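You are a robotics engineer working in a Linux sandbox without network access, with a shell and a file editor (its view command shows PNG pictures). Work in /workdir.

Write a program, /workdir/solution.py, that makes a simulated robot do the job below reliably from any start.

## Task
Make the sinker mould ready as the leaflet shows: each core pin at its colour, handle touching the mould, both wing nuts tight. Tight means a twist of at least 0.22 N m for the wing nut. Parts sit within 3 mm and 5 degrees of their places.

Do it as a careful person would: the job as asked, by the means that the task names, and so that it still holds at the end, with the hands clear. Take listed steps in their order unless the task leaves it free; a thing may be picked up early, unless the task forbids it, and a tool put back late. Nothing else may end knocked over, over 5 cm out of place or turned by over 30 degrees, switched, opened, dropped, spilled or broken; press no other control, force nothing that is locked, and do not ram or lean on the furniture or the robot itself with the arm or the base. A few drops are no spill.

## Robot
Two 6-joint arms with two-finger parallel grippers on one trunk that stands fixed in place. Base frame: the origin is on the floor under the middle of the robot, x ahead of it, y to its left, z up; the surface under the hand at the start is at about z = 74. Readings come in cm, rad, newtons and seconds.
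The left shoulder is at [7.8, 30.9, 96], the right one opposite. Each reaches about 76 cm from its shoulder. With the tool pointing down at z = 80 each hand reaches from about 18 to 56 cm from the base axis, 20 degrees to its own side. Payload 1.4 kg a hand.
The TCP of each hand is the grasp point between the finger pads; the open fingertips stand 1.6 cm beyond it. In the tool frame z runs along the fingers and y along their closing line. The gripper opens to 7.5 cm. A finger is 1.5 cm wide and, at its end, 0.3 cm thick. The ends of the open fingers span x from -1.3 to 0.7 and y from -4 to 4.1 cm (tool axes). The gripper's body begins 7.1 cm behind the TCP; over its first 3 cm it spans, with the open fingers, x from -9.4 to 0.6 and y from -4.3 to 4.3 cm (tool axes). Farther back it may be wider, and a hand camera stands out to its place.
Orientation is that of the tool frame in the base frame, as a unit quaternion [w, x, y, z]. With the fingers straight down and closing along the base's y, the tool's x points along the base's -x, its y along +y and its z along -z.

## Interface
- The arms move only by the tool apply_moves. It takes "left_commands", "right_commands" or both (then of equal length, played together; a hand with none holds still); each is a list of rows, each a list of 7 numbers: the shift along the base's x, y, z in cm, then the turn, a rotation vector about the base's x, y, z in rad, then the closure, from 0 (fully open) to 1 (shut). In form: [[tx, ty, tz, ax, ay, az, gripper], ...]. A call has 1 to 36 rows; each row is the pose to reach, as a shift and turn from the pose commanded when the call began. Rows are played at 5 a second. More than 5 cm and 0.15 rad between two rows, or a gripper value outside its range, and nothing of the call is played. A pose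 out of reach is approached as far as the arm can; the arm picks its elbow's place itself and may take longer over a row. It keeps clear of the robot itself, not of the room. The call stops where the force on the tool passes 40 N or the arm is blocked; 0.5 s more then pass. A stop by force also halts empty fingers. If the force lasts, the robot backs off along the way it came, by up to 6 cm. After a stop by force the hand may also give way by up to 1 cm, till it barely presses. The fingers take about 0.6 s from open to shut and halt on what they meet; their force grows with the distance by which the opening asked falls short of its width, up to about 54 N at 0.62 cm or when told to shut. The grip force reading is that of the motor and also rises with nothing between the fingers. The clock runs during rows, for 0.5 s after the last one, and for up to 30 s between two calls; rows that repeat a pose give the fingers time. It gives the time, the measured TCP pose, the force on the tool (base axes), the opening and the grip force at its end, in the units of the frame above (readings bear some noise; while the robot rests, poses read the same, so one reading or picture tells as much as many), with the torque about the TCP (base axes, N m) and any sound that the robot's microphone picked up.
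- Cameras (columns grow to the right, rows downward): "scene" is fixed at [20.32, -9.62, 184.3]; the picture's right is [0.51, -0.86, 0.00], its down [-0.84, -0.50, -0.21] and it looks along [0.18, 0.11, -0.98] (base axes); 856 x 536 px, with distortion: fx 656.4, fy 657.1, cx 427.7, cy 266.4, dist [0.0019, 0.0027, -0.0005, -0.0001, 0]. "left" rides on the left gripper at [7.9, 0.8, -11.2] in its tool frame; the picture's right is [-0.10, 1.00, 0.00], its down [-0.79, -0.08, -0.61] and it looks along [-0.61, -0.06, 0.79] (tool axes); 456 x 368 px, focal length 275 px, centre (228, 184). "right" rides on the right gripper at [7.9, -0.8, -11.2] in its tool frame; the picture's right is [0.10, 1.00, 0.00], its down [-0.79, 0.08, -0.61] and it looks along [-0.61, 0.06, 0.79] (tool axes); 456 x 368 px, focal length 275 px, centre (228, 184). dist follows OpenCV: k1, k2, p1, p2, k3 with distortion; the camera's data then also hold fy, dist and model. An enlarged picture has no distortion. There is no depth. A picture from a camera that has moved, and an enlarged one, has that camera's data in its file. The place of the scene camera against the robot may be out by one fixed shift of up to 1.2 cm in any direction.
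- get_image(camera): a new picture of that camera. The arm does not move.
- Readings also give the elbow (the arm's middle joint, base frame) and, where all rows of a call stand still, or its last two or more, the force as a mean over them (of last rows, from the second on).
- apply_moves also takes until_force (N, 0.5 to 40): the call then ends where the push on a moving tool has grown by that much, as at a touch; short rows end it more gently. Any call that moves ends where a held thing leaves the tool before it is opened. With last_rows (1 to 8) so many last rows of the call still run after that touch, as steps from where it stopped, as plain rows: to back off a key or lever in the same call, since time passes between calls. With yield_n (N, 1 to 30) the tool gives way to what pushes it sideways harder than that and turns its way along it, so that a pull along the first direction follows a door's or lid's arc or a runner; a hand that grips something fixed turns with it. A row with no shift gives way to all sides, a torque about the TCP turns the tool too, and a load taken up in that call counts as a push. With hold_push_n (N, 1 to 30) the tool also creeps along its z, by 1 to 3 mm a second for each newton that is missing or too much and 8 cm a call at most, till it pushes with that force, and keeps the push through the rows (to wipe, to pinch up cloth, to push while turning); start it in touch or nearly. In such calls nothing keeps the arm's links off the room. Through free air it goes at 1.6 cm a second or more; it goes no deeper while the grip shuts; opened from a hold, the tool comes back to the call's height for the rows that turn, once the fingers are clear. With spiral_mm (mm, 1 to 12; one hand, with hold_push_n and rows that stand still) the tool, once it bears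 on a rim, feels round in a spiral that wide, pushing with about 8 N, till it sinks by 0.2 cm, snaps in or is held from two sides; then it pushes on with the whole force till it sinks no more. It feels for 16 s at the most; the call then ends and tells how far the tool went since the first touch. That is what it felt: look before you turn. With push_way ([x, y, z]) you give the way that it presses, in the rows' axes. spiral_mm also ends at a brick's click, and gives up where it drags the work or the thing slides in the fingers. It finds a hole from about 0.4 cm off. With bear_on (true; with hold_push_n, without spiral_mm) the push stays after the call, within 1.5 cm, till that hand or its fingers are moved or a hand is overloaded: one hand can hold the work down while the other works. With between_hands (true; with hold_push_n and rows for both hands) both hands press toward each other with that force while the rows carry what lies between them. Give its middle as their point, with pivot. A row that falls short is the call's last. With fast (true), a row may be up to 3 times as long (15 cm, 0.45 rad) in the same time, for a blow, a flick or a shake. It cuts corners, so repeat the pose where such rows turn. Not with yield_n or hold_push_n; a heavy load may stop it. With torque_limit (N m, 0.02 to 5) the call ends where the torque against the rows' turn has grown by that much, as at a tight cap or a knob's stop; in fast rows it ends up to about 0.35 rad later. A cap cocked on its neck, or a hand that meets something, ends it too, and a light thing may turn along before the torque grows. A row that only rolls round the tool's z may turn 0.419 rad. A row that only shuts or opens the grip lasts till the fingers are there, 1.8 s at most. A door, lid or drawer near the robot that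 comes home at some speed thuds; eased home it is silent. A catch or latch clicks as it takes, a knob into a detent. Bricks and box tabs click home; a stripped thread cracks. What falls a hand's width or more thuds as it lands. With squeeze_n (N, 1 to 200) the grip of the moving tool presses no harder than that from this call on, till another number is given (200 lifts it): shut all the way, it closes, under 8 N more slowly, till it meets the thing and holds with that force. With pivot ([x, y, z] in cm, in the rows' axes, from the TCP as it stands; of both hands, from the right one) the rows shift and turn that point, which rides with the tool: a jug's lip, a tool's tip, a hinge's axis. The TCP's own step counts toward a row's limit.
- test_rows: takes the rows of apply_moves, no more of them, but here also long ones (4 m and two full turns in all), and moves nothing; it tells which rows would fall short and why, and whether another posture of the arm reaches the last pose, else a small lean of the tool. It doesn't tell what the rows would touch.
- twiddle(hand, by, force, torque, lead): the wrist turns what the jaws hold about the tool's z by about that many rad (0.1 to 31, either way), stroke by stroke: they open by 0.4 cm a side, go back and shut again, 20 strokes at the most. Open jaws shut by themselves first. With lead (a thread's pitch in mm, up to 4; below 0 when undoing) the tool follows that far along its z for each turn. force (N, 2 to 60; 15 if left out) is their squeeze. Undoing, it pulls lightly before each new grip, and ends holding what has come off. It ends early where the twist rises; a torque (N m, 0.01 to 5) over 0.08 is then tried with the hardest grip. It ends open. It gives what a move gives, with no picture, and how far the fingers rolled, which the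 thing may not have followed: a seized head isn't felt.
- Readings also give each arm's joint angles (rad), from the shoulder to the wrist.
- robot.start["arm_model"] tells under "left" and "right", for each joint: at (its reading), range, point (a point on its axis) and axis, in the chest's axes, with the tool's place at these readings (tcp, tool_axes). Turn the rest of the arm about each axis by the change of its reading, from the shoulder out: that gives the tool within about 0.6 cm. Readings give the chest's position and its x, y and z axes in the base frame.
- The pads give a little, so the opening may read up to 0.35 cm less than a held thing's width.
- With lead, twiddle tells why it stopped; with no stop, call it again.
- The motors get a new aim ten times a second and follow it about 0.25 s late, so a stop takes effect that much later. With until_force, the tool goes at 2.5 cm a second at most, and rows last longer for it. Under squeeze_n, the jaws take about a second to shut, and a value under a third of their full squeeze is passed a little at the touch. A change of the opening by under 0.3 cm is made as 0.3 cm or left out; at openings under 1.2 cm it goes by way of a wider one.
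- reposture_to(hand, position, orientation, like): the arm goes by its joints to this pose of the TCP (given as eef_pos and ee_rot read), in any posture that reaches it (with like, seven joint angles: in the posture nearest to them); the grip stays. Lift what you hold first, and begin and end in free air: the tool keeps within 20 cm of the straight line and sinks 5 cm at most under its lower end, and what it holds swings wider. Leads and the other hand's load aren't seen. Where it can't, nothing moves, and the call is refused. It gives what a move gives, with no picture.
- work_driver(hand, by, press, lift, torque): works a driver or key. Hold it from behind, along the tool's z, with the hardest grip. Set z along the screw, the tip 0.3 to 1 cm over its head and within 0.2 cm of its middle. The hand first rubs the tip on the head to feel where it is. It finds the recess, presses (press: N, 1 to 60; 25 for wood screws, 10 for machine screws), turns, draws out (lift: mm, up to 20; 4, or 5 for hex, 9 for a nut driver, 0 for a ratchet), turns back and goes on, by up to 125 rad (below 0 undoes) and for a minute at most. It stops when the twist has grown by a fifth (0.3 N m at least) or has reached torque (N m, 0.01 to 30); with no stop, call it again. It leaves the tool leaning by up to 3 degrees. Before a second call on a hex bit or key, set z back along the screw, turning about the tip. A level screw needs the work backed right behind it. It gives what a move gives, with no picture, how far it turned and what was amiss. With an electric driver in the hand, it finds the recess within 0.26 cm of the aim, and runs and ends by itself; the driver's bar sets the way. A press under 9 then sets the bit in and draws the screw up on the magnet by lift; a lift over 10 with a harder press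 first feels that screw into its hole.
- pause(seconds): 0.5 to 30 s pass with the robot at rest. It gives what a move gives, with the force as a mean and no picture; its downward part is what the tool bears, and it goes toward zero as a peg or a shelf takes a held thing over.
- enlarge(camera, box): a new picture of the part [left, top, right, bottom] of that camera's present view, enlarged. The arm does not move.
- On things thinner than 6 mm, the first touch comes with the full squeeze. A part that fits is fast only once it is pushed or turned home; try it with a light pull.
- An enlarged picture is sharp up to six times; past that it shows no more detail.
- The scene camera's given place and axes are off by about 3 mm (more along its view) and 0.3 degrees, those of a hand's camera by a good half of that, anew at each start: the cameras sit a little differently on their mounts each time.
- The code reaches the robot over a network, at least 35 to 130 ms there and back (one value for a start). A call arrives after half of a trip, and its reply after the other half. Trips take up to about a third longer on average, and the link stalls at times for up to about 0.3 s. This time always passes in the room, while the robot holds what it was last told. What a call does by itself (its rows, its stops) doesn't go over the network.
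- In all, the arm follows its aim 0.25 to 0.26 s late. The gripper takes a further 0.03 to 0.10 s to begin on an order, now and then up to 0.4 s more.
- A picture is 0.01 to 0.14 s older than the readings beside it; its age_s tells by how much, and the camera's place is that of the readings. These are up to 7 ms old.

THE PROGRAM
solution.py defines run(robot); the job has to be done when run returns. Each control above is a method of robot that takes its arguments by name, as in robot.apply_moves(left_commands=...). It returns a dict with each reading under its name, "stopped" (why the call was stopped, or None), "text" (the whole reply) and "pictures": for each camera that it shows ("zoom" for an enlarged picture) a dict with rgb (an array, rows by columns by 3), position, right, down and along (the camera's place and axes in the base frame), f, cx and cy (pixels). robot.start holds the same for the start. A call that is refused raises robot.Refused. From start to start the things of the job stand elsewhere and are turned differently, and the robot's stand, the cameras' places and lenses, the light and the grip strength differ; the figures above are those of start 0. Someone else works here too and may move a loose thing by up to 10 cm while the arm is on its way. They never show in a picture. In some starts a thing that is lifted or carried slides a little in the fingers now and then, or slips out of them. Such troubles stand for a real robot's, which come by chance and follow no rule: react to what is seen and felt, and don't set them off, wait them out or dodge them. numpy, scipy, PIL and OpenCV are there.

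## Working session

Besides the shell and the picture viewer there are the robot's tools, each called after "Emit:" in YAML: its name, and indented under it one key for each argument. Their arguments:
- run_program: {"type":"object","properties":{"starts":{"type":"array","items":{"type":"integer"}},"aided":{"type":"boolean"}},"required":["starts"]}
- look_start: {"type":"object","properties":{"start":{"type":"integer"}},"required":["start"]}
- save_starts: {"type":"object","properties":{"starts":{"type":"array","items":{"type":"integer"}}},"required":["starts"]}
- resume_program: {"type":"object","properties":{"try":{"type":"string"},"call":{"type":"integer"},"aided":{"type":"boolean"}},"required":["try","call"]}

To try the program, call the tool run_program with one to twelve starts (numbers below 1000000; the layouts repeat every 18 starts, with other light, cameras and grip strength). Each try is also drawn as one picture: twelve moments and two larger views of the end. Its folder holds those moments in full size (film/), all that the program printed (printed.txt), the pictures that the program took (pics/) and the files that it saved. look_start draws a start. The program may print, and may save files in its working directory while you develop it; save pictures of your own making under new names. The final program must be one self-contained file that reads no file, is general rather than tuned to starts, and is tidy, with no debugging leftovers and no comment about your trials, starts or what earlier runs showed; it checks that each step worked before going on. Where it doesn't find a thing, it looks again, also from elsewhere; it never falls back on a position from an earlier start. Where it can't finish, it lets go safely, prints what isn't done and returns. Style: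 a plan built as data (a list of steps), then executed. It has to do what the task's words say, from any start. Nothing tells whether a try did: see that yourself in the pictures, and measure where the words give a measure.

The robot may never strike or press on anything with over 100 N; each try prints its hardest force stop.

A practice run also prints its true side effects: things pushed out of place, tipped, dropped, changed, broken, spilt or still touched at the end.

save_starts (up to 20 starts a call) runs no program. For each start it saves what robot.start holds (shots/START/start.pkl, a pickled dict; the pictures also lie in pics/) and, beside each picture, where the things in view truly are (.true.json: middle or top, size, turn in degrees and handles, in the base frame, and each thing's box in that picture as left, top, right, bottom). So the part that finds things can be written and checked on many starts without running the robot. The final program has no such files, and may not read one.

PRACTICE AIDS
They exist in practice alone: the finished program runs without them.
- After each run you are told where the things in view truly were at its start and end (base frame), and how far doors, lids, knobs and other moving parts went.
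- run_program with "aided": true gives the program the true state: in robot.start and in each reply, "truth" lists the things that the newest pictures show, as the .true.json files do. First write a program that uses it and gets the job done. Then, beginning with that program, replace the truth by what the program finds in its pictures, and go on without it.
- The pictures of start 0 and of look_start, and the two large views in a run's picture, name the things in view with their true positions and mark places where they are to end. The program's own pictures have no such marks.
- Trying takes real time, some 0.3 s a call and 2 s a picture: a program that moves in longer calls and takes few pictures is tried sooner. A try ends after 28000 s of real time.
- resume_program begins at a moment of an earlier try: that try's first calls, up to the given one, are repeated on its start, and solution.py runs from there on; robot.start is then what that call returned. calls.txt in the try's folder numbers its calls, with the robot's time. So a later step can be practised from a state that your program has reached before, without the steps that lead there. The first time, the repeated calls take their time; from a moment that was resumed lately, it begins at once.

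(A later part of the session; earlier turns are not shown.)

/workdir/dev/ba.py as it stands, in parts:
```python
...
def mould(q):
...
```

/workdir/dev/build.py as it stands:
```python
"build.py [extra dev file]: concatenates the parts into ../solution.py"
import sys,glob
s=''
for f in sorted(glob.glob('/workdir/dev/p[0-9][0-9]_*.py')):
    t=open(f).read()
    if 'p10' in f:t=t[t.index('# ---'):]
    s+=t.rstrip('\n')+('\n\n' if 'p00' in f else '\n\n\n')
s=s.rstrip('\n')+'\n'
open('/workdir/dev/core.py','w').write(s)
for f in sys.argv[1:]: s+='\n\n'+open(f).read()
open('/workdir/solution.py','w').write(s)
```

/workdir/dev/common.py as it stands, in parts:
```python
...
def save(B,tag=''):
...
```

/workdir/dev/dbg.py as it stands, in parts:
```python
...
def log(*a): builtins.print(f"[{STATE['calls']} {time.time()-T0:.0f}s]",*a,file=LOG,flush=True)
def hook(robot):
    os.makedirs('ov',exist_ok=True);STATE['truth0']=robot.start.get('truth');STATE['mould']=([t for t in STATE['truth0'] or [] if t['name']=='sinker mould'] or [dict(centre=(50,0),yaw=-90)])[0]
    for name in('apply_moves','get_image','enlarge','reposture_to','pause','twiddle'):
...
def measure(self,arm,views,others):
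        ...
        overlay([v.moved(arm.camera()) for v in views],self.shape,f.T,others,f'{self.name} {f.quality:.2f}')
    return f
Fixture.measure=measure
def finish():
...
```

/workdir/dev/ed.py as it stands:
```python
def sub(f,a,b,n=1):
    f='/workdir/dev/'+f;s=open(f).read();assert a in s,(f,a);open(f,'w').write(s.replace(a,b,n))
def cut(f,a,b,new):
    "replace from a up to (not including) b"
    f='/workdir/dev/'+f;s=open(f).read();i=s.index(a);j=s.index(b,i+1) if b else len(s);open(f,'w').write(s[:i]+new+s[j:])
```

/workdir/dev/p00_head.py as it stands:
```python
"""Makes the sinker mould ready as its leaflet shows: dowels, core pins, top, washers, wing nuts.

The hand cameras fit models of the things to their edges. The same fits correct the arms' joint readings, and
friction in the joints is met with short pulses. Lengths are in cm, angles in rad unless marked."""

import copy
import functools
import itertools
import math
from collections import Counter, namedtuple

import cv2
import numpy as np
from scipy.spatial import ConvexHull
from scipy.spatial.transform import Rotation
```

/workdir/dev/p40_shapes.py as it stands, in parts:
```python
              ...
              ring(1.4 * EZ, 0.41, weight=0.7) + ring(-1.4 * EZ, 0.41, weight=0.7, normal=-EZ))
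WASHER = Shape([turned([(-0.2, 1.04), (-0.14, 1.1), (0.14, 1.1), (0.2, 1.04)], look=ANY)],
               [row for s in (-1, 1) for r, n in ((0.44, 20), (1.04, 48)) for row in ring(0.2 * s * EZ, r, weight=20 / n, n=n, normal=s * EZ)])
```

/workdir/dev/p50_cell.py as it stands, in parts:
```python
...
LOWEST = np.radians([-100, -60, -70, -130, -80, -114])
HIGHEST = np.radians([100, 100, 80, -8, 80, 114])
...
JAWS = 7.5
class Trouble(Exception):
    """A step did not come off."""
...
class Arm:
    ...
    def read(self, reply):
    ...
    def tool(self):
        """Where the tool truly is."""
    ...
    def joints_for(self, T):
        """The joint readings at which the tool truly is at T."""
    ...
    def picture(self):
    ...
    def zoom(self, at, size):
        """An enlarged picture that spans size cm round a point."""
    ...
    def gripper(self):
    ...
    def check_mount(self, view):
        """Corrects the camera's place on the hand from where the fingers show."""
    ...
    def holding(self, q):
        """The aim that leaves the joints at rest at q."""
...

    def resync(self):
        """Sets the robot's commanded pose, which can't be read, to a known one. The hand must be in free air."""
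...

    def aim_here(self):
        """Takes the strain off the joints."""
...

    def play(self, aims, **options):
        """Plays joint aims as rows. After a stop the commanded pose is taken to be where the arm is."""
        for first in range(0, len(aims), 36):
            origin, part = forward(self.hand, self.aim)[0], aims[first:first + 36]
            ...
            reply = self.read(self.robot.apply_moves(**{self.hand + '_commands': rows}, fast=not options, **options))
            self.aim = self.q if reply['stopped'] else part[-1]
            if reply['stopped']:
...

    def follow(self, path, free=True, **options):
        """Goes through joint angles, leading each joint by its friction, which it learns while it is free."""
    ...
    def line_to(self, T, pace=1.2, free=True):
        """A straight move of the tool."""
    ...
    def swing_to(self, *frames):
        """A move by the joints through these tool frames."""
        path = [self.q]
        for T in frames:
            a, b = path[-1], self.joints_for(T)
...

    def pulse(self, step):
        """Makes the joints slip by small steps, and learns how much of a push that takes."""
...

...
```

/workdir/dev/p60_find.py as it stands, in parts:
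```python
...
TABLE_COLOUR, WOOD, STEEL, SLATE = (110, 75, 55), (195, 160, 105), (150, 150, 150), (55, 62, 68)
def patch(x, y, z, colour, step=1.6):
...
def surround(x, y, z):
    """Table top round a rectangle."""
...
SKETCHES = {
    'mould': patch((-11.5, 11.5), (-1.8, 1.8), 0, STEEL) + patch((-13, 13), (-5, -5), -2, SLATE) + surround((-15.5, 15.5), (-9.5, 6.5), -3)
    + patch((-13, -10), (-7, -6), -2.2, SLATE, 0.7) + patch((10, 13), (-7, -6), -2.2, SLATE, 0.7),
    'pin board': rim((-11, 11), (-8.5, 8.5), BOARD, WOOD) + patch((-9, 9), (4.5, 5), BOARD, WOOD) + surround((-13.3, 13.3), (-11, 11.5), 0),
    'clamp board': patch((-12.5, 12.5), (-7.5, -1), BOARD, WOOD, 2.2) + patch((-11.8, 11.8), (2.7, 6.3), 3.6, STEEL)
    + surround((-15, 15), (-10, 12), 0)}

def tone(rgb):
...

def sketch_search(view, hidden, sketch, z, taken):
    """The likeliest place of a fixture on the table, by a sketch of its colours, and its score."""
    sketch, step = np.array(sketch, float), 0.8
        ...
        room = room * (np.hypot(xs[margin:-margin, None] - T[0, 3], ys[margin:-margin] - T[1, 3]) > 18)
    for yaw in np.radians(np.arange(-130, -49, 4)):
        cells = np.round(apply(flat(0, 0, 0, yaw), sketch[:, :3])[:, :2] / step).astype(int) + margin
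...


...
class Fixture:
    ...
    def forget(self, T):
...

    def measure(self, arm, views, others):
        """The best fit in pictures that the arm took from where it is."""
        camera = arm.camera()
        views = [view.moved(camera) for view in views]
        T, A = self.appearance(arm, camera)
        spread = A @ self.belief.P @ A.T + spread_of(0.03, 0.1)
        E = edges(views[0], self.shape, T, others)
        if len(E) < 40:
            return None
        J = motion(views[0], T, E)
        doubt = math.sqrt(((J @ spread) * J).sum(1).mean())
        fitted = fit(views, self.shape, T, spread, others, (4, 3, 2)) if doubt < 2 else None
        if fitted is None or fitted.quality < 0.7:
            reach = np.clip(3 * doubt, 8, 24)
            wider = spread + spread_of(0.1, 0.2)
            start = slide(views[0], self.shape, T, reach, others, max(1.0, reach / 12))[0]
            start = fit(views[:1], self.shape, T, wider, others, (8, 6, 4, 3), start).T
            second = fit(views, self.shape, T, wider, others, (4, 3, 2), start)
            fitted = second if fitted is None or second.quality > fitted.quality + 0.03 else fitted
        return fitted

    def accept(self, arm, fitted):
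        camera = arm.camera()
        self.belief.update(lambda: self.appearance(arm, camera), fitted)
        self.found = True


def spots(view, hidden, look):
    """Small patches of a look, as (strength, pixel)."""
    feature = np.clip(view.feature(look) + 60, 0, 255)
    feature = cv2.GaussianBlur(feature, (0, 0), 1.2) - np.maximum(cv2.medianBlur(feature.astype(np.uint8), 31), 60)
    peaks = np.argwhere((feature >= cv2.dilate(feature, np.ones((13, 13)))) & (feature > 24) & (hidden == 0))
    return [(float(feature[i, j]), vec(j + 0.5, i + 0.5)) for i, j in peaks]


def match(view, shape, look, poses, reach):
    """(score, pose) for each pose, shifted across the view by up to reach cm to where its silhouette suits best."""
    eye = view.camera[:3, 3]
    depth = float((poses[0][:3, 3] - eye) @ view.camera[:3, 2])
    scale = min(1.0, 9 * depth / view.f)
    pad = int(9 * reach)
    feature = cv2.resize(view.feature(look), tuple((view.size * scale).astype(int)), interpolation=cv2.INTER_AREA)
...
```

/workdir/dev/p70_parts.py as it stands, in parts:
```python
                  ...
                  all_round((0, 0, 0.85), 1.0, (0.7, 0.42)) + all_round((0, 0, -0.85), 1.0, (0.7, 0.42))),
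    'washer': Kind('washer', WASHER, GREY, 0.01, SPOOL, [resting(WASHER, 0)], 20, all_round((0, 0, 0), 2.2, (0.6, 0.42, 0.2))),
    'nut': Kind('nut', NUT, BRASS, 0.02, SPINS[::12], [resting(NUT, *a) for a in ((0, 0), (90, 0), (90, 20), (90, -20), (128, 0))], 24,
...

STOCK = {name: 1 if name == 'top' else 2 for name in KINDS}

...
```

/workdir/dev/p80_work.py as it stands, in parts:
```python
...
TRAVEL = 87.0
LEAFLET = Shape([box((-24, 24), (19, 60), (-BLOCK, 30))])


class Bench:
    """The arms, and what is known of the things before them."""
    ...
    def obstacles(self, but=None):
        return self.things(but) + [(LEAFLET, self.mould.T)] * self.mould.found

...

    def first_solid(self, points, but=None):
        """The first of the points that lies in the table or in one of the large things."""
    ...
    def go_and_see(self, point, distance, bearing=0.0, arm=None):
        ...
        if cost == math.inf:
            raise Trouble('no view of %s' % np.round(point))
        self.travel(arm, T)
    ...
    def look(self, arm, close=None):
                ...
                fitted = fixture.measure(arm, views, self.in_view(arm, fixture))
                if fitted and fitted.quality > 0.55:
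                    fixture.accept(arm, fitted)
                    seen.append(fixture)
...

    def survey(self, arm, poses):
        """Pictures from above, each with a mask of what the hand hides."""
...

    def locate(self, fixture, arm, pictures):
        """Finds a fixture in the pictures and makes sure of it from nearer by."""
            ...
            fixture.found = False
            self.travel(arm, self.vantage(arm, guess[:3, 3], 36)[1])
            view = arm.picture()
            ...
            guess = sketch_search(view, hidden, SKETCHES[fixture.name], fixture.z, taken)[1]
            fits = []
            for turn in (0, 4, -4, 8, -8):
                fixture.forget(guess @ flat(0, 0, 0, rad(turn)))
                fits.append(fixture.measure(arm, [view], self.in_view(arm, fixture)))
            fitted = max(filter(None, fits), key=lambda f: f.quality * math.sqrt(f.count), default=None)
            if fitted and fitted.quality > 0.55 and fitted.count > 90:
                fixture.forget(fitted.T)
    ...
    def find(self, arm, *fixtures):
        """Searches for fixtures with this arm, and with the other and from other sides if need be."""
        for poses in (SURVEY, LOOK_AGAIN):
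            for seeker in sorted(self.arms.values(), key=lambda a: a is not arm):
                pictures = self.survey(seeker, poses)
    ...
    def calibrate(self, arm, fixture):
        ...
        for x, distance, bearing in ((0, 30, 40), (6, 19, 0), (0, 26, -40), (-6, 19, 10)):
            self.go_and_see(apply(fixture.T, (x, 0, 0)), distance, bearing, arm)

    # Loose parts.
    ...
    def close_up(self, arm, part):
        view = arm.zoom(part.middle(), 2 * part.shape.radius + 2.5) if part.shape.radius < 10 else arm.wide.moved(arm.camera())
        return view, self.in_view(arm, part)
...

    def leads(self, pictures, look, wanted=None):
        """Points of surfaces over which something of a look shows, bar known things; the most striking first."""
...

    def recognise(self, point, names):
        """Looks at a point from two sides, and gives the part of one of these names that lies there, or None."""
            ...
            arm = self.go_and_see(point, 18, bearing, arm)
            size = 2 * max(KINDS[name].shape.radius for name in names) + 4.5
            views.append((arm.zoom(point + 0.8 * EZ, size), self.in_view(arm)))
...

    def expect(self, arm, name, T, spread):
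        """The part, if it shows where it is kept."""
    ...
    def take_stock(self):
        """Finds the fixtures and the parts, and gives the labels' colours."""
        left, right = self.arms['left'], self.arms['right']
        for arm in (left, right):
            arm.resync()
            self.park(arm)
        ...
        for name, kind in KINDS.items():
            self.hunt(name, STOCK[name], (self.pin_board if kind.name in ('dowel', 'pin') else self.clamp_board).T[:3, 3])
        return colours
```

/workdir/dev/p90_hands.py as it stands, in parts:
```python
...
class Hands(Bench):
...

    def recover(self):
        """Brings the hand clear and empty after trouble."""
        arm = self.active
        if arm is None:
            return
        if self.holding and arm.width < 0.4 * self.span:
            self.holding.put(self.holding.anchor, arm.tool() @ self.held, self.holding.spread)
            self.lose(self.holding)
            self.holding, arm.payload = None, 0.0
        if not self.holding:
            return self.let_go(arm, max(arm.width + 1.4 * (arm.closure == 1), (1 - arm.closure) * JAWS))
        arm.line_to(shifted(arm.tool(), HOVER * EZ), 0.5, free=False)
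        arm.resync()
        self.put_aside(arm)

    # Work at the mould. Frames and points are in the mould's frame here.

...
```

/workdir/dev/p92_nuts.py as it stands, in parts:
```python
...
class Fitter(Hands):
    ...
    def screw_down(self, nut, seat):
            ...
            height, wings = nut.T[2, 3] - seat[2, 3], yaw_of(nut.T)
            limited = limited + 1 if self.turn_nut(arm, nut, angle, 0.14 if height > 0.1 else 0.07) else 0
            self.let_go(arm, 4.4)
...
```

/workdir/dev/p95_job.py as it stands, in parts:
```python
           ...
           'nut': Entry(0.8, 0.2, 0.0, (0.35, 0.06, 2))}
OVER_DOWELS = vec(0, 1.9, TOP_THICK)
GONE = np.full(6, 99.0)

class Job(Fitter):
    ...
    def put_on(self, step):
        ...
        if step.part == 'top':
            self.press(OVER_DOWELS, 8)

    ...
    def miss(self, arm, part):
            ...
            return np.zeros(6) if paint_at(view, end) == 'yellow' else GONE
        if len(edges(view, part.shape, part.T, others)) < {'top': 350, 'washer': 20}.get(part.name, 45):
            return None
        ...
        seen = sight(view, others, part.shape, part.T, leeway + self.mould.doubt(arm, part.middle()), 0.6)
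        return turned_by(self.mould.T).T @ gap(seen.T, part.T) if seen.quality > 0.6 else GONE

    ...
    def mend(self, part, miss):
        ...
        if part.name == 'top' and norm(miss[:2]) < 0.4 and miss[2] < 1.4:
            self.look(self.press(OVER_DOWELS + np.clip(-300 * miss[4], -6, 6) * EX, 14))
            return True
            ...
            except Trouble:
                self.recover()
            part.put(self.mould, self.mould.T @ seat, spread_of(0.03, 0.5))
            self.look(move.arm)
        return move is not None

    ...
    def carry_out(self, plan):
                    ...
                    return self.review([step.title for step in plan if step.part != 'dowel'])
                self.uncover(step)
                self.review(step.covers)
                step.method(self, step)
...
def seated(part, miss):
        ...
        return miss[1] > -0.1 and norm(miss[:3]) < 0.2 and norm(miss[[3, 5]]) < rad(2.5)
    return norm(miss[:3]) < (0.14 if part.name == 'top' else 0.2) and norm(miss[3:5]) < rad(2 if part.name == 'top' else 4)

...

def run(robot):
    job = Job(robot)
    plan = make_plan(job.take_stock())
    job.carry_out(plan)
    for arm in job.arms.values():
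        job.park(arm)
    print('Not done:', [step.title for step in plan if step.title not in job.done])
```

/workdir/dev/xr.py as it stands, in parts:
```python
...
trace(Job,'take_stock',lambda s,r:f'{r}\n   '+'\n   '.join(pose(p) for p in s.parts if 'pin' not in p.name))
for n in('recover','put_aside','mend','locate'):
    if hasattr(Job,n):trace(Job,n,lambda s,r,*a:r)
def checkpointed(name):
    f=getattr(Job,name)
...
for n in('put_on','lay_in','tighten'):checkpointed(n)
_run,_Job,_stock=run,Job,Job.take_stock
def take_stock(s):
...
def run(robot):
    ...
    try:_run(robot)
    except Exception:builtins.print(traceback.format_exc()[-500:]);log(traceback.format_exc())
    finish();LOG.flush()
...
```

```bash
cd /workdir/dev; cat > e.py <<'E'
from ed import *
cut('p40_shapes.py',"WASHER = Shape(",None,'''WASHER = Shape([turned([(-0.2, 1.04), (-0.14, 1.1), (0.14, 1.1), (0.2, 1.04)])],
               [row for s in (-1, 1) for r, z, n in ((0.44, 0.2, 28), (1.07, 0.17, 64)) for row in ring(s * z * EZ, r, n=n, normal=s * EZ)])
''')
cut('p60_find.py','    def measure(self, arm, views, others):','def spots(','''    def measure(self, arm, views, others):
        """The best fit in pictures that the arm took from where it is, or None. The search widens while the fit is poor."""
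        camera = arm.camera()
        views = [view.moved(camera) for view in views]
        T, A = self.appearance(arm, camera)
        spread = A @ self.belief.P @ A.T + spread_of(0.03, 0.1)
        E = edges(views[0], self.shape, T, others)
        if len(E) < 40:
            return None

        def search(reach, turn, spread):
            start = slide(views[0], self.shape, T @ flat(0, 0, 0, rad(turn)), reach, others, max(1.0, reach / 16))[0]
            start = fit(views[:1], self.shape, T, spread, others, (8, 6, 4, 3), start).T
            return fit(views, self.shape, T, spread, others, (4, 3, 2), start)

        J = motion(views[0], T, E)
        doubt = math.sqrt(((J @ spread) * J).sum(1).mean())
        best = fit(views, self.shape, T, spread, others, (4, 3, 2)) if doubt < 2 else None
        if best is None or best.quality < 0.7:
            second = search(np.clip(3 * doubt, 8, 24), 0, spread + spread_of(0.1, 0.2))
            best = second if best is None or second.quality > best.quality + 0.03 else best
        if best.quality < (0.88 if doubt > 4 else 0.65) and len(E) > 120:
            wide = [search(reach, turn, spread + spread_of(2, 3)) for reach in (24, 64) for turn in (0, 5, -5)]
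            best = max([best] + [f for f in wide if f.quality > 0.85], key=lambda f: f.count * f.quality)
        return best if best.quality > (0.8 if doubt > 4 else 0.55) else None

    def accept(self, arm, fitted):
        """Takes a fit into the belief, which gives way if the fit is far from all that it held likely."""
        camera = arm.camera()
        T, A = self.appearance(arm, camera)
        miss, spread = gap(fitted.T, T), A @ self.belief.P @ A.T + spread_of(0.12, 0.4)
        if miss @ np.linalg.solve(np.eye(6) + fitted.information @ spread, fitted.information @ miss) > 30:
            self.belief.loosen(arm.offset, rad(1.5))
            self.belief.loosen(self.place, vec(norm(miss[:3]), norm(miss[:3]), norm(miss[3:])))
        self.belief.update(lambda: self.appearance(arm, camera), fitted)
        self.found = True


''')
sub('p80_work.py','''                if fitted and fitted.quality > 0.55:
                    fixture.accept''','''                if fitted:
                    fixture.accept''')
sub('p80_work.py','''            fits = []
            for turn in (0, 4, -4, 8, -8):
                fixture.forget(guess @ flat(0, 0, 0, rad(turn)))
                fits.append(fixture.measure(arm, [view], self.in_view(arm, fixture)))
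            fitted = max(filter(None, fits), key=lambda f: f.quality * math.sqrt(f.count), default=None)
            if fitted and fitted.quality > 0.55 and fitted.count > 90:''','''            fits = []
            for turn in (0, 4, -4, 8, -8):
                fixture.forget(guess @ flat(0, 0, 0, rad(turn)))
                fits.append(fixture.measure(arm, [view], self.in_view(arm, fixture)))
            fitted = max(filter(None, fits), key=lambda f: f.quality * math.sqrt(f.count), default=None)
            if fitted and fitted.count > 90:''')
sub('dbg.py',"    return f\nFixture.measure=measure","""    else:log('  fix',self.name,arm.hand,'none',len(edges(views[0].moved(arm.camera()),self.shape,self.T,others)))
    return f
Fixture.measure=measure
_loosen=Belief.loosen
def loosen(self,part,sigma):
    if part.stop-part.start==3 and np.max(sigma)<9:log('SURPRISE',part,sigma)
    _loosen(self,part,sigma)
Belief.loosen=loosen""")
sub('dbg.py',"    os.makedirs('ov',exist_ok=True);","    pickle.dump(robot.start,open('start.pkl','wb'));os.makedirs('ov',exist_ok=True);")
E
./r e.py; python build.py xr.py; cat > t.py <<'E'
from rp import *
import sys
R=Replay(sys.argv[1]);ns=R.code('/workdir/solution.py');R.go(ns,0,int(sys.argv[2]))
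os.system("grep -E 'fix|SURP|locate' log.txt | cut -c1-110 | awk 'NR>%s' | head -%s"%(sys.argv[3],sys.argv[4]))
E
./r t.py 026_start0 100 18 36
```

```text
[28 6s]   fix clamp board right q 0.92 n 48 [-0.04 -0.13 -0.04] [-0.07 -0.   -0.02]
[28 6s]   fix mould right none 0
[30 6s]   fix clamp board right q 0.96 n 72 [-0.06 -0.21 -0.03] [-0.19  0.06 -0.11]
[32 6s]   fix clamp board right q 0.98 n 53 [ 0.03 -0.15 -0.02] [-0.07  0.04 -0.2 ]
[34 6s]   fix mould right q 0.98 n 691 [ 0.04 -0.06  0.03] [ 0.06 -0.01 -0.1 ]
[36 6s]   fix clamp board right q 0.94 n 60 [ 0.08  0.28 -0.03] [ 0.26 -0.02  0.05]
[36 6s]   fix mould right q 0.98 n 204 [-0.   -0.06 -0.01] [ 0.02  0.01 -0.02]
[41 7s]   fix mould left q 0.93 n 493 [-2.48  1.73 -1.98] [ 1.74  4.41 -0.75]
[41 7s]   fix clamp board left none 0
[43 7s]   fix mould left none 0
[43 7s]   fix clamp board left none 0
[45 7s]   fix mould left none 0
[45 7s]   fix clamp board left none 0
[47 7s]   fix mould left q 0.83 n 458 [ 0.11 -0.12  0.13] [-0.13 -0.18 -0.01]
[47 7s]   fix clamp board left q 1.00 n 56 [ 0.01  0.02 -0.08] [ 0.12  0.05 -0.  ]
[49 9s]   fix pin board left q 0.95 n 464 [-0.43 -0.43 -0.32] [-0.26  0.66  1.89]
[49 9s]   fix pin board left q 0.95 n 464 [-0.43 -0.43 -0.32] [-0.27  0.65 -2.11]
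[49 9s]   fix pin board left q 0.95 n 464 [-0.43 -0.43 -0.32] [-0.26  0.67  5.88]
[49 9s]   fix pin board left q 0.95 n 464 [-0.43 -0.43 -0.32] [-0.27  0.64 -6.1 ]
[49 9s]   fix pin board left q 0.96 n 464 [-0.43 -0.43 -0.32] [-0.25  0.68  9.87]
[49 9s] < locate True 
[51 9s]   fix pin board left q 0.96 n 413 [ 0.23 -0.06  0.14] [-0.15 -0.04  0.14]
[51 9s]   fix mould left q 0.82 n 27 [-0.09 -0.42  0.15] [ 0.    0.11 -0.08]
[51 9s]   fix clamp board left none 0
[53 9s]   fix pin board left q 0.93 n 299 [-0.02  0.03 -0.07] [-0.07  0.24  0.22]
[55 9s]   fix pin board left q 0.95 n 389 [-0.02 -0.16 -0.08] [-0.08  0.07 -0.14]
[55 9s]   fix mould left q 0.83 n 220 [ 0.02 -0.   -0.03] [ 0.06 -0.02  0.07]
[55 9s]   fix clamp board left none 2
[57 10s]   fix pin board left q 0.96 n 394 [-0.04 -0.02 -0.04] [ 0.06  0.09 -0.2 ]
[59 10s]   fix mould left q 0.95 n 715 [ 0.18 -0.44  0.36] [-0.59 -0.24  0.22]
[59 10s]   fix clamp board left q 1.00 n 51 [0.11 0.03 0.02] [-0.    0.06  0.07]
[59 10s]   fix pin board left q 0.98 n 96 [-0.01  0.02  0.02] [-0.    0.05 -0.03]
[61 10s]   fix mould left q 0.96 n 301 [-0.15 -0.38  0.04] [-0.14  0.05  0.02]
[63 10s]   fix mould left q 0.85 n 343 [-0.05 -0.11  0.08] [-0.15 -0.06 -0.06]
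[63 10s]   fix pin board left none 0
[63 10s]   fix clamp board left q 1.00 n 69 [-0.01  0.03 -0.06] [ 0.01  0.01 -0.04]
replay ends at 100 apply_moves
```

```bash
cd /workdir/dev; cat > e.py <<'E'
from ed import *
sub('p60_find.py',"if best.quality < (0.88 if doubt > 4 else 0.65) and len(E) > 120:","if (doubt > 4 or best.quality < 0.65) and len(E) > 120:")
# rows
cut('p50_cell.py','    def resync(self):','    def aim_here','''    def order(self, control, **arguments):
        try:
            return self.read(control(**arguments))
        except self.robot.Refused as refusal:
            raise Trouble('the robot refused a move: %s' % refusal) from None

    def resync(self):
        """Sets the robot's commanded pose, which can't be read, to a known one. The hand must be in free air."""
        aim = np.clip(self.holding(self.q), LOWEST, HIGHEST)
        T = forward(self.hand, aim)[0]
        x, y, z, w = Rotation.from_matrix(T[:3, :3]).as_quat()
        self.order(self.robot.reposture_to, hand=self.hand, position=T[:3, 3].tolist(), orientation=[w, x, y, z])
        self.aim = aim

''')
cut('p50_cell.py','        for first in range(0, len(aims), 36):','            self.aim = self.q if','''        aims = self.spaced([self.aim, *aims], *((4.5, 0.14) if options else (14, 0.42)))
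        for first in range(0, len(aims), 36):
            origin, part = forward(self.hand, self.aim)[0], aims[first:first + 36]
            rows = [[*gap(forward(self.hand, aim)[0], origin).tolist(), float(self.closure)] for aim in part]
            reply = self.order(self.robot.apply_moves, **{self.hand + '_commands': rows}, fast=not options, **options)
''')
sub('p50_cell.py','    def play(self, aims, **options):','''    def spaced(self, path, shift, turn):
        """The joint angles that follow the path's first, with more put between where a step is longer than so."""
        steps = []
        for a, b in zip(path, path[1:]):
            way = gap(forward(self.hand, b)[0], forward(self.hand, a)[0])
            n = int(max(norm(way[:3]) / shift, norm(way[3:]) / turn, abs(b - a).max() / turn)) + 1
            steps += [a + (b - a) * (i + 1) / n for i in range(n)]
        return steps

    def play(self, aims, **options):''')
cut('p50_cell.py','        path = [self.q]\n        for T in frames:','    def pulse','''        path = [self.q] + self.spaced([self.q] + [self.joints_for(T) for T in frames], 3.5, 0.13)
        self.follow(path[1:-1] + [0.3 * path[-2] + 0.7 * path[-1], path[-1]])

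''')
sub('p92_nuts.py','0.14 if height > 0.1 else 0.07','0.12 if height > 0.1 else 0.07')
# the top
sub('p95_job.py',"OVER_DOWELS = vec(0, 1.9, TOP_THICK)\n","")
sub('p95_job.py',"self.press(OVER_DOWELS, 8)","self.press(vec(0, -1.2, TOP_THICK), 8)")
sub('p95_job.py',"self.look(self.press(OVER_DOWELS + np.clip(-300 * miss[4], -6, 6) * EX, 14))","self.look(self.press(vec(np.clip(-300 * miss[4], -6, 6), np.clip(30 * miss[3], -1.7, 1.7), TOP_THICK), 14))")
# washers
sub('p70_parts.py',"Kind('washer', WASHER, GREY,","Kind('washer', WASHER, ANY,")
sub('p70_parts.py',"STOCK = {","""# The spans of close-ups. That of the washer is wide enough for the two edges of its chamfer to merge.
CLOSE_UPS = {name: 10 if name == 'washer' else 2 * kind.shape.radius + 2.5 for name, kind in KINDS.items()}
STOCK = {""")
sub('p80_work.py',"arm.zoom(part.middle(), 2 * part.shape.radius + 2.5)","arm.zoom(part.middle(), CLOSE_UPS[part.name])")
sub('p80_work.py',"size = 2 * max(KINDS[name].shape.radius for name in names) + 4.5","size = max(CLOSE_UPS[name] for name in names) + 2")
sub('p95_job.py',"{'top': 350, 'washer': 20}.get(part.name, 45)","(350 if part.name == 'top' else 45)")
sub('p95_job.py',"if seen.quality > 0.6 else GONE","if seen.quality > (0.45 if part.name == 'washer' else 0.6) else GONE")
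sub('p95_job.py',"""    return norm(miss[:3]) < (0.14 if part.name == 'top' else 0.2) and norm(miss[3:5]) < rad(2 if part.name == 'top' else 4)""",
"""    shift, tilt = {'top': (0.14, 2), 'washer': (0.4, 12)}.get(part.name, (0.2, 4))
    return norm(miss[:3]) < shift and norm(miss[3:5]) < rad(tilt)""")
# hunts
sub('p60_find.py',"""    + surround((-15, 15), (-10, 12), 0)}""","""    + surround((-15, 15), (-10, 12), 0),
    'top': patch((-11.8, 11.8), (-1.8, 1.8), TOP_THICK, STEEL) + surround((-14.5, 14.5), (-4.8, 4.8), TOP_THICK)}""")
sub('p60_find.py','''def sketch_search(view, hidden, sketch, z, taken):
    """The likeliest place of a fixture on the table, by a sketch of its colours, and its score."""''','''def sketch_search(view, hidden, sketch, z, taken=(), swing=40):
    """The score and the likeliest place of a large thing on the table, by a sketch of its colours.

    It is not near one of the frames that are taken, and is turned from square by up to swing degrees."""''')
sub('p60_find.py',"np.arange(-130, -49, 4)","np.arange(-swing, swing + 1, 4) - 90")
sub('p60_find.py','def match(view','''def rings(view, hidden):
    """Grey rings of a washer's size, as (strength, pixel)."""
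    found, step, margin = [], 0.18, 8
    for z in (TABLE + 1.2, TABLE + 4.2):
        pixels = view.project(np.stack(np.broadcast_arrays(np.arange(20, 82, step)[:, None], np.arange(-70, 70, step), z), -1))
        shown = view.inside(pixels) & (cv2.remap(hidden, pixels.astype(np.float32), None, cv2.INTER_NEAREST) == 0)
        colours = tone(view.sample(pixels)[..., :3])
        slopes, score = np.gradient(colours, axis=(0, 1)), 0
        for angle in np.arange(16) * math.pi / 8:
            c, s = math.cos(angle), math.sin(angle)
            across, along = (np.linalg.norm(slopes[0] * a + slopes[1] * b, axis=-1) for a, b in ((c, s), (-s, c)))
            edge = np.clip((across - along) / 0.03, -0.5, 1) * shown
            for r, layer in ((1.08, edge), (0.44, 0.5 * edge), (0.76, np.clip(2 * colours[..., 1] + 0.4, -1, 0))):
                score = score + np.roll(layer, (-round(c * r / step), -round(s * r / step)), (0, 1)) / 16
        peaks = np.argwhere((score >= cv2.dilate(score, np.ones((2 * margin, 2 * margin)))) & (score > 0.45))
        found += [(100 * float(score[i, j]), pixels[i, j]) for i, j in peaks]
    return found


def match(view''')
sub('p60_find.py','''    scale = min(1.0, 9 * depth / view.f)
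''','''    if look is ANY:
        return [slide(view, shape, T, reach * view.f / depth, step=2.0)[::-1] for T in poses]
    scale = min(1.0, 9 * depth / view.f)
''')
sub('p60_find.py','to where its silhouette suits best."""','to where the shape suits best."""')
cut('p80_work.py','    def leads(self','    def recognise','''    def leads(self, pictures, name, near):
        """Points of surfaces over which a part of this name may show, bar known things; the most promising first."""
        found, look = [], KINDS[name].look
        for view, hidden in pictures:
            alike = [(part.shape, part.T) for part in self.parts if part.kind.look is look]
            for shape, T in alike + [(MOULD, self.mould.T), (LEAFLET_STAND, self.mould.T)] * (name == 'top'):
                hidden = hidden | cv2.dilate(silhouette(view, shape, T), np.ones((9, 9)))
            if name == 'top':
                score, T = sketch_search(view, hidden, SKETCHES['top'], TABLE, swing=90)
                marks = [(score, view.project(T[:3, 3] + TOP_THICK * EZ))]
            else:
                marks = rings(view, hidden) if name == 'washer' else spots(view, hidden, look)
            for strength, pixel in marks:
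                ray = view.on_level(pixel, TABLE + 0.8) - view.camera[:3, 3]
                point = self.first_solid(view.camera[:3, 3] - 0.8 * EZ + np.outer(np.linspace(0.5, 1.01, 120), ray))
                x, y, _ = apply(inv(self.mould.T), point)
                printed = LEAFLET.distances(self.mould.T, point[None] + EZ)[0] < 0
                label = look.any() and abs(x) < 10 and abs(y + 6.8) < 2.2
                if not printed and not label and 20 < point[0] < 82 and abs(point[1]) < 72:
                    found.append((strength / (1 + norm((point - near)[:2]) / 30), point))
        points = [part.middle() for part in self.parts if part.kind.look is look]
        known = len(points)
        for _, point in sorted(found, key=lambda f: -f[0]):
            if all(norm((point - other)[:2]) > (2 if i < known else 3) for i, other in enumerate(points)):
                points.append(point)
        return points[known:]

''')
cut('p80_work.py','        for poses in (SURVEY, LOOK_AGAIN):\n            for arm in sorted(self.arms.values(), key=lambda a: -SIDE','    def expect','''        for pictures in self.sweeps(near):
            for point in self.leads(pictures, name, near)[:4]:
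                if all(norm((point - p.middle())[:2]) > 2 for p in self.parts if p.kind.look is look):
                    with contextlib.suppress(OutOfSight):
                        self.recognise(point, names)
                if len(self.loose(name)) >= count:
                    return
        raise Trouble('a %s could not be found' % name)

''')
cut('p80_work.py','    def survey(self','    def locate','''    def overview(self, arm):
        """The arm's last picture, with a mask of what the hand hides."""
        view = arm.wide.moved(arm.camera())
        return view, cv2.dilate(silhouette(view, *arm.gripper()), np.ones((7, 7)))

    def survey(self, arm, poses):
        """Overviews from above."""
        pictures = []
        for pose in poses:
            self.travel(arm, posed(arm.hand, *pose))
            self.look(arm)
            arm.check_mount(arm.wide)
            pictures.append(self.overview(arm))
        return pictures

    def sweeps(self, near):
        """Sets of overviews, taken as they are asked for: first round a point, then of the whole bench."""
        with contextlib.suppress(OutOfSight):
            yield [self.overview(self.go_and_see(near, 32, bearing)) for bearing in (30, -30)]
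        for poses in (SURVEY, LOOK_AGAIN):
            for arm in sorted(self.arms.values(), key=lambda a: -SIDE[a.hand] * near[1]):
                yield self.survey(arm, poses)

''')
cut('p80_work.py','            self.travel(arm, self.vantage(arm, guess','            fits = []','''            T = self.vantage(arm, guess[:3, 3], 36)[1]
            if T is None:
                continue
            self.travel(arm, T)
            view = arm.picture()
            guess = sketch_search(*self.overview(arm), SKETCHES[fixture.name], fixture.z, taken)[1]
''')
sub('p80_work.py',"raise Trouble('no view of","raise OutOfSight('no view of")
sub('p80_work.py','class Bench:','''class OutOfSight(Trouble):
    """No camera can be brought to look at a place."""


class Bench:''')
sub('p80_work.py',"""            self.go_and_see(apply(fixture.T, (x, 0, 0)), distance, bearing, arm)
""",'''            with contextlib.suppress(OutOfSight):
                self.go_and_see(apply(fixture.T, (x, 0, 0)), distance, bearing, arm)

    def check_fixtures(self):
        """Searches anew for the fixtures that do not show where they were."""
        for fixture in self.fixtures:
            looks = (self.go_and_see(fixture.T[:3, 3], 32, bearing) for bearing in (0, 30, -30))
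            if not fixture.found or not any(fixture.measure(arm, arm.views, self.in_view(arm, fixture)) for arm in looks):
                fixture.found = False
                self.find(self.active, fixture)
''')
sub('p80_work.py',"""            self.hunt(name, STOCK[name], (self.pin_board if kind.name in ('dowel', 'pin') else self.clamp_board).T[:3, 3])
""","""            with contextlib.suppress(Trouble):  # What is missing now is sought again when its step comes.
                self.hunt(name, STOCK[name], (self.pin_board if kind.name in ('dowel', 'pin') else self.clamp_board).T[:3, 3])
""")
sub('p80_work.py',"LEAFLET = Shape([box((-24, 24), (19, 60), (-BLOCK, 30))])","LEAFLET = Shape([box((-24, 24), (19, 60), (-BLOCK, 30))])")
sub('p80_work.py',"(LEAFLET_STAND, self.mould.T)","(LEAFLET, self.mould.T)")
sub('p80_work.py',"def first_solid(self, points, but=None):","def first_solid(self, points, but=None):")
sub('p00_head.py',"import copy\n","import contextlib\nimport copy\n")
sub('p95_job.py',"""                self.uncover(step)
""","""                if troubles[step.title] == 2:
                    self.check_fixtures()
                self.uncover(step)
""")
sub('p95_job.py',"""                self.recover()
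                if troubles[title] > 5:
                    return
""","""                self.recover()
                if troubles[title] > 6:
                    return
""")
cut('p90_hands.py','    def recover(self):','    # Work at the mould','''    def recover(self):
        """Brings the hand clear and empty after trouble."""
        arm = self.active
        for patience in (2, 1, 0) if arm else ():
            with contextlib.suppress(Trouble):
                if self.holding and arm.width < 0.4 * self.span:
                    self.holding.put(self.holding.anchor, arm.tool() @ self.held, self.holding.spread)
                    self.lose(self.holding)
                    self.holding, arm.payload = None, 0.0
                if not self.holding or not patience:
                    return self.let_go(arm, max(arm.width + 1.4 * (arm.closure == 1), (1 - arm.closure) * JAWS))
                arm.line_to(shifted(arm.tool(), HOVER * EZ), 0.5, free=False)
                arm.resync()
                return self.put_aside(arm)

''')
cut('p95_job.py','def run(robot):',None,'''def run(robot):
    job, plan = Job(robot), None
    for _ in range(2):
        try:
            plan = plan or make_plan(job.take_stock())
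        except Trouble as trouble:
            print('looking over the bench: %s' % trouble)
            job.recover()
    if plan:
        job.carry_out(plan)
    for arm in job.arms.values():
        with contextlib.suppress(Trouble):
            job.park(arm)
    undone = [step.title for step in plan if step.title not in job.done] if plan else ['the whole job']
    print('Not done: ' + '; '.join(undone) if undone else 'The mould is ready.')
''')
sub('p80_work.py','''        left, right = self.arms['left'], self.arms['right']
''','''        left, right = self.arms['left'], self.arms['right']
        self.parts = []
''')
E
./r e.py; python build.py xr.py; cat > t.py <<'E'
from rp import *
import sys
from dv import grid
R=Replay(sys.argv[1]);ns=R.code('/workdir/solution.py');G=type('G',(),ns);P=[];J=[]
ov=G.Bench.survey
def survey(s,a,p):
    r=ov(s,a,p);P.extend(r);J.append(s);return r
G.Bench.survey=survey
R.go(ns,0,int(sys.argv[2]));B=J[0];keep=B.parts;print([(p.name,p.middle()) for p in keep if p.name in('top','washer')])
import time
for name in('washer','top'):
    B.parts=[p for p in keep if p.name!=name and (name!='top' or p.name!='washer')];t=time.time()
    print(name,B.leads(P,name,G.vec(45,0,74))[:5],time.time()-t)
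for v,h in P:print([(round(s),v.on_level(p,76)[:2].round()) for s,p in sorted(G.rings(v,h),key=lambda r:-r[0])[:6]])
E
./r t.py 026_start1 76;./r t.py 026_start0 76
```

```text
replay ends at 76 enlarge
[('top', array([ 58.26, -24.81,  76.92])), ('washer', array([ 50.04, -14.16,  76.11])), ('washer', array([ 49.68, -19.14,  76.11]))]
washer [array([43.46,  2.69, 74.68]), array([ 48.57, -15.04,  75.11]), array([ 47.83, -19.16,  75.1 ]), array([43.07, 13.9 , 74.68]), array([44.42, -3.06, 74.68])] 3.802666425704956
top [array([ 57.64, -25.57,  75.08]), array([ 60.78, -24.87,  75.1 ]), array([ 48.11, -23.32,  75.11]), array([57.63, 36.04, 75.1 ])] 4.097938060760498
[(150, array([ 48., -20.])), (150, array([ 48., -20.])), (150, array([ 48., -16.])), (150, array([ 48., -15.])), (150, array([ 49., -16.])), (150, array([ 48., -20.]))]
[(150, array([ 48., -20.])), (150, array([ 48., -20.])), (150, array([ 48., -20.])), (87, array([ 70., -14.])), (84, array([71., -7.])), (81, array([ 70., -14.]))]
[(150, array([ 48., -19.])), (150, array([ 48., -19.])), (150, array([ 48., -19.])), (92, array([ 74., -13.])), (91, array([ 74., -13.])), (82, array([ 60., -14.]))]
[(150, array([ 48., -20.])), (150, array([ 48., -20.])), (150, array([ 49., -15.])), (150, array([ 49., -15.])), (150, array([ 48., -20.])), (150, array([ 48., -15.]))]
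[(147, array([ 50., -15.])), (146, array([ 50., -15.])), (112, array([44.,  3.])), (111, array([43., 14.])), (101, array([59., 32.])), (100, array([43., 14.]))]
[(100, array([47., 36.])), (96, array([47., 32.])), (91, array([49., 36.])), (89, array([60., 32.])), (85, array([49., 36.])), (83, array([75., 16.]))]
[(105, array([47., 36.])), (102, array([47., 32.])), (97, array([49., 36.])), (92, array([53., 16.])), (89, array([47., 36.])), (89, array([53., 16.]))]
[(120, array([43., 14.])), (120, array([43.,  3.])), (118, array([43., 15.])), (104, array([43.,  2.])), (99, array([47., 33.])), (84, array([75.,  7.]))]
replay ends at 76 get_image
[('top', array([ 50.65, -38.36,  76.9 ])), ('washer', array([ 43.61, -26.91,  76.12])), ('washer', array([ 42.72, -31.82,  76.11]))]
washer [array([42.04,  3.74, 74.66]), array([41.14, -8.  , 74.68]), array([ 44.87, -24.9 ,  75.12]), array([ 44.22, -29.79,  75.12]), array([48.67,  3.87, 76.93])] 3.874061346054077
top [array([ 52.11, -36.04,  75.09]), array([67.45,  2.82, 73.95]), array([71.63, 59.6 , 73.95]), array([ 52.05, -41.49,  75.08]), array([66.64, 60.47, 73.95])] 4.317602157592773
[(110, array([41., -9.])), (106, array([41.,  2.])), (106, array([ 73., -12.])), (104, array([41.,  1.])), (103, array([ 77., -15.])), (102, array([78., -3.]))]
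[(92, array([ 70., -11.])), (91, array([ 71., -15.])), (90, array([ 71., -23.])), (87, array([ 70., -11.])), (85, array([ 71., -22.])), (84, array([ 74., -22.]))]
[(150, array([ 43., -31.])), (150, array([ 43., -31.])), (150, array([ 43., -30.])), (150, array([ 43., -26.])), (150, array([ 43., -31.])), (150, array([ 43., -26.]))]
[(150, array([ 44., -30.])), (150, array([ 45., -25.])), (150, array([ 45., -25.])), (150, array([ 44., -30.])), (150, array([ 45., -25.])), (118, array([41., -8.]))]
[(93, array([42.,  4.])), (89, array([41., -8.])), (86, array([72., -4.])), (84, array([ 50., -16.])), (83, array([72.,  7.])), (80, array([ 50., -16.]))]
[(63, array([73.,  4.])), (58, array([57., 20.])), (56, array([65., 13.])), (56, array([65., 13.])), (55, array([73.,  7.])), (54, array([58., 57.]))]
[(93, array([45., 26.])), (91, array([45., 26.])), (91, array([47., 22.])), (86, array([45., 22.])), (85, array([47., 22.])), (85, array([47., 26.]))]
[(118, array([42.,  4.])), (114, array([42.,  4.])), (108, array([41., -8.])), (106, array([41., -8.])), (106, array([ 44., -26.])), (104, array([45., 23.]))]
```

```bash
cd /workdir/dev; cat > e.py <<'E'
from ed import *
sub('p60_find.py',"(score > 0.45))","(score > 0.7))")
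sub('p60_find.py',"(100 * float(score[i, j]), pixels","(float(score[i, j]) ** 6, pixels")
cut('xr.py',"def checkpointed","_run,_Job",'''_unc=Job.uncover
def uncover(s,step):
    if not s.holding and step is next(x for x in s.plan if x.title not in s.done):save(s,'before '+step.title)
    return _unc(s,step)
Job.uncover=uncover
''')
sub('xr.py',"builtins.print(traceback.format_exc()[-500:])","builtins.print(traceback.format_exc()[-300:])")
sub('xr.py',"for n in('recover',","for n in('check_fixtures','recover',")
E
./r e.py; python build.py xr.py
cat > S <<'E'
#!/usr/bin/env python
"S run: one line a step, with the troubles"
import sys,glob,re
for d in sorted(glob.glob(f'/workdir/runs/{sys.argv[1]}*')):
    out=[];last=None;cnt={}
    def flush():
        if cnt:out.append('('+','.join(f'{k}{v}' for k,v in cnt.items())+')');cnt.clear()
    for l in open(d+'/log.txt'):
        m=re.match(r'\[(\d+) (\d+)s\] (.*)',l)
        if not m:
            if 'Error' in l:out.append('\n  '+l.strip())
            continue
        n,t,x=m.groups()
        if x.startswith('CHECKPOINT'):
            flush();w=x.split()[2:];out.append(f"{n}:{w[-1] if 'groove' in x else w[0][0]+w[1][0]+('T' if 'tight' in x else '')}")
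        elif x.startswith('< '):
            k=x.split()[1]
            if k in('touched','set_down','press','mend','take_hub','check_fixtures','put_aside'):cnt[k[:5]]=cnt.get(k[:5],0)+1
        elif x.startswith('recognise'):cnt['rec']=cnt.get('rec',0)+1
        elif x.startswith('SURPRISE'):cnt['SURP']=cnt.get('SURP',0)+1
        elif x.startswith('  !'):
            if 'torque' in x:cnt['tq']=cnt.get('tq',0)+1
            else:flush();out.append(f'\n  {n} {x[4:110]}\n  ')
        elif not x.startswith(('  ','>','X ')):flush();out.append(f'\n  {n} {x[:140]}\n  ')
    flush();print('==',d.split('/')[-1],f'{n} calls {t}s\n  '+re.sub(r'\n\s*\n','\n',' '.join(out)).rstrip())
E
chmod +x S; ./S 026_start1
```

```text
== 026_start1 1381 calls 938s
  (rec3) 118:ld (touch1) 201:rd 258:1 314:2 388:3 436:4 498:5 564:6 619:to (touch1,press3,mend2,rec1) 
  762 top on the mould: not as it should be: top on the mould
   797:to (touch2,press3,mend2,rec1) 
  911 top on the mould: not as it should be: top on the mould
   945:to (touch1,press1) 1032:lw 
  1035 left washer on its stud: the washer is not where it was
   1042:lw 1101:rw (rec2) 1183:ln 1253:rn 
  1266 apply_moves stopped in row 7 (right hand): the held thing left the tool; the commanded pose is now the mea
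  1266 right nut on its stud: stopped in row 7 (right hand): the held thing left the tool; the commanded pose is now the measured one
   1281:rn (rec1,mend4) 1369:lnT (take_1) 
  1381 Traceback (most recent call last):
```

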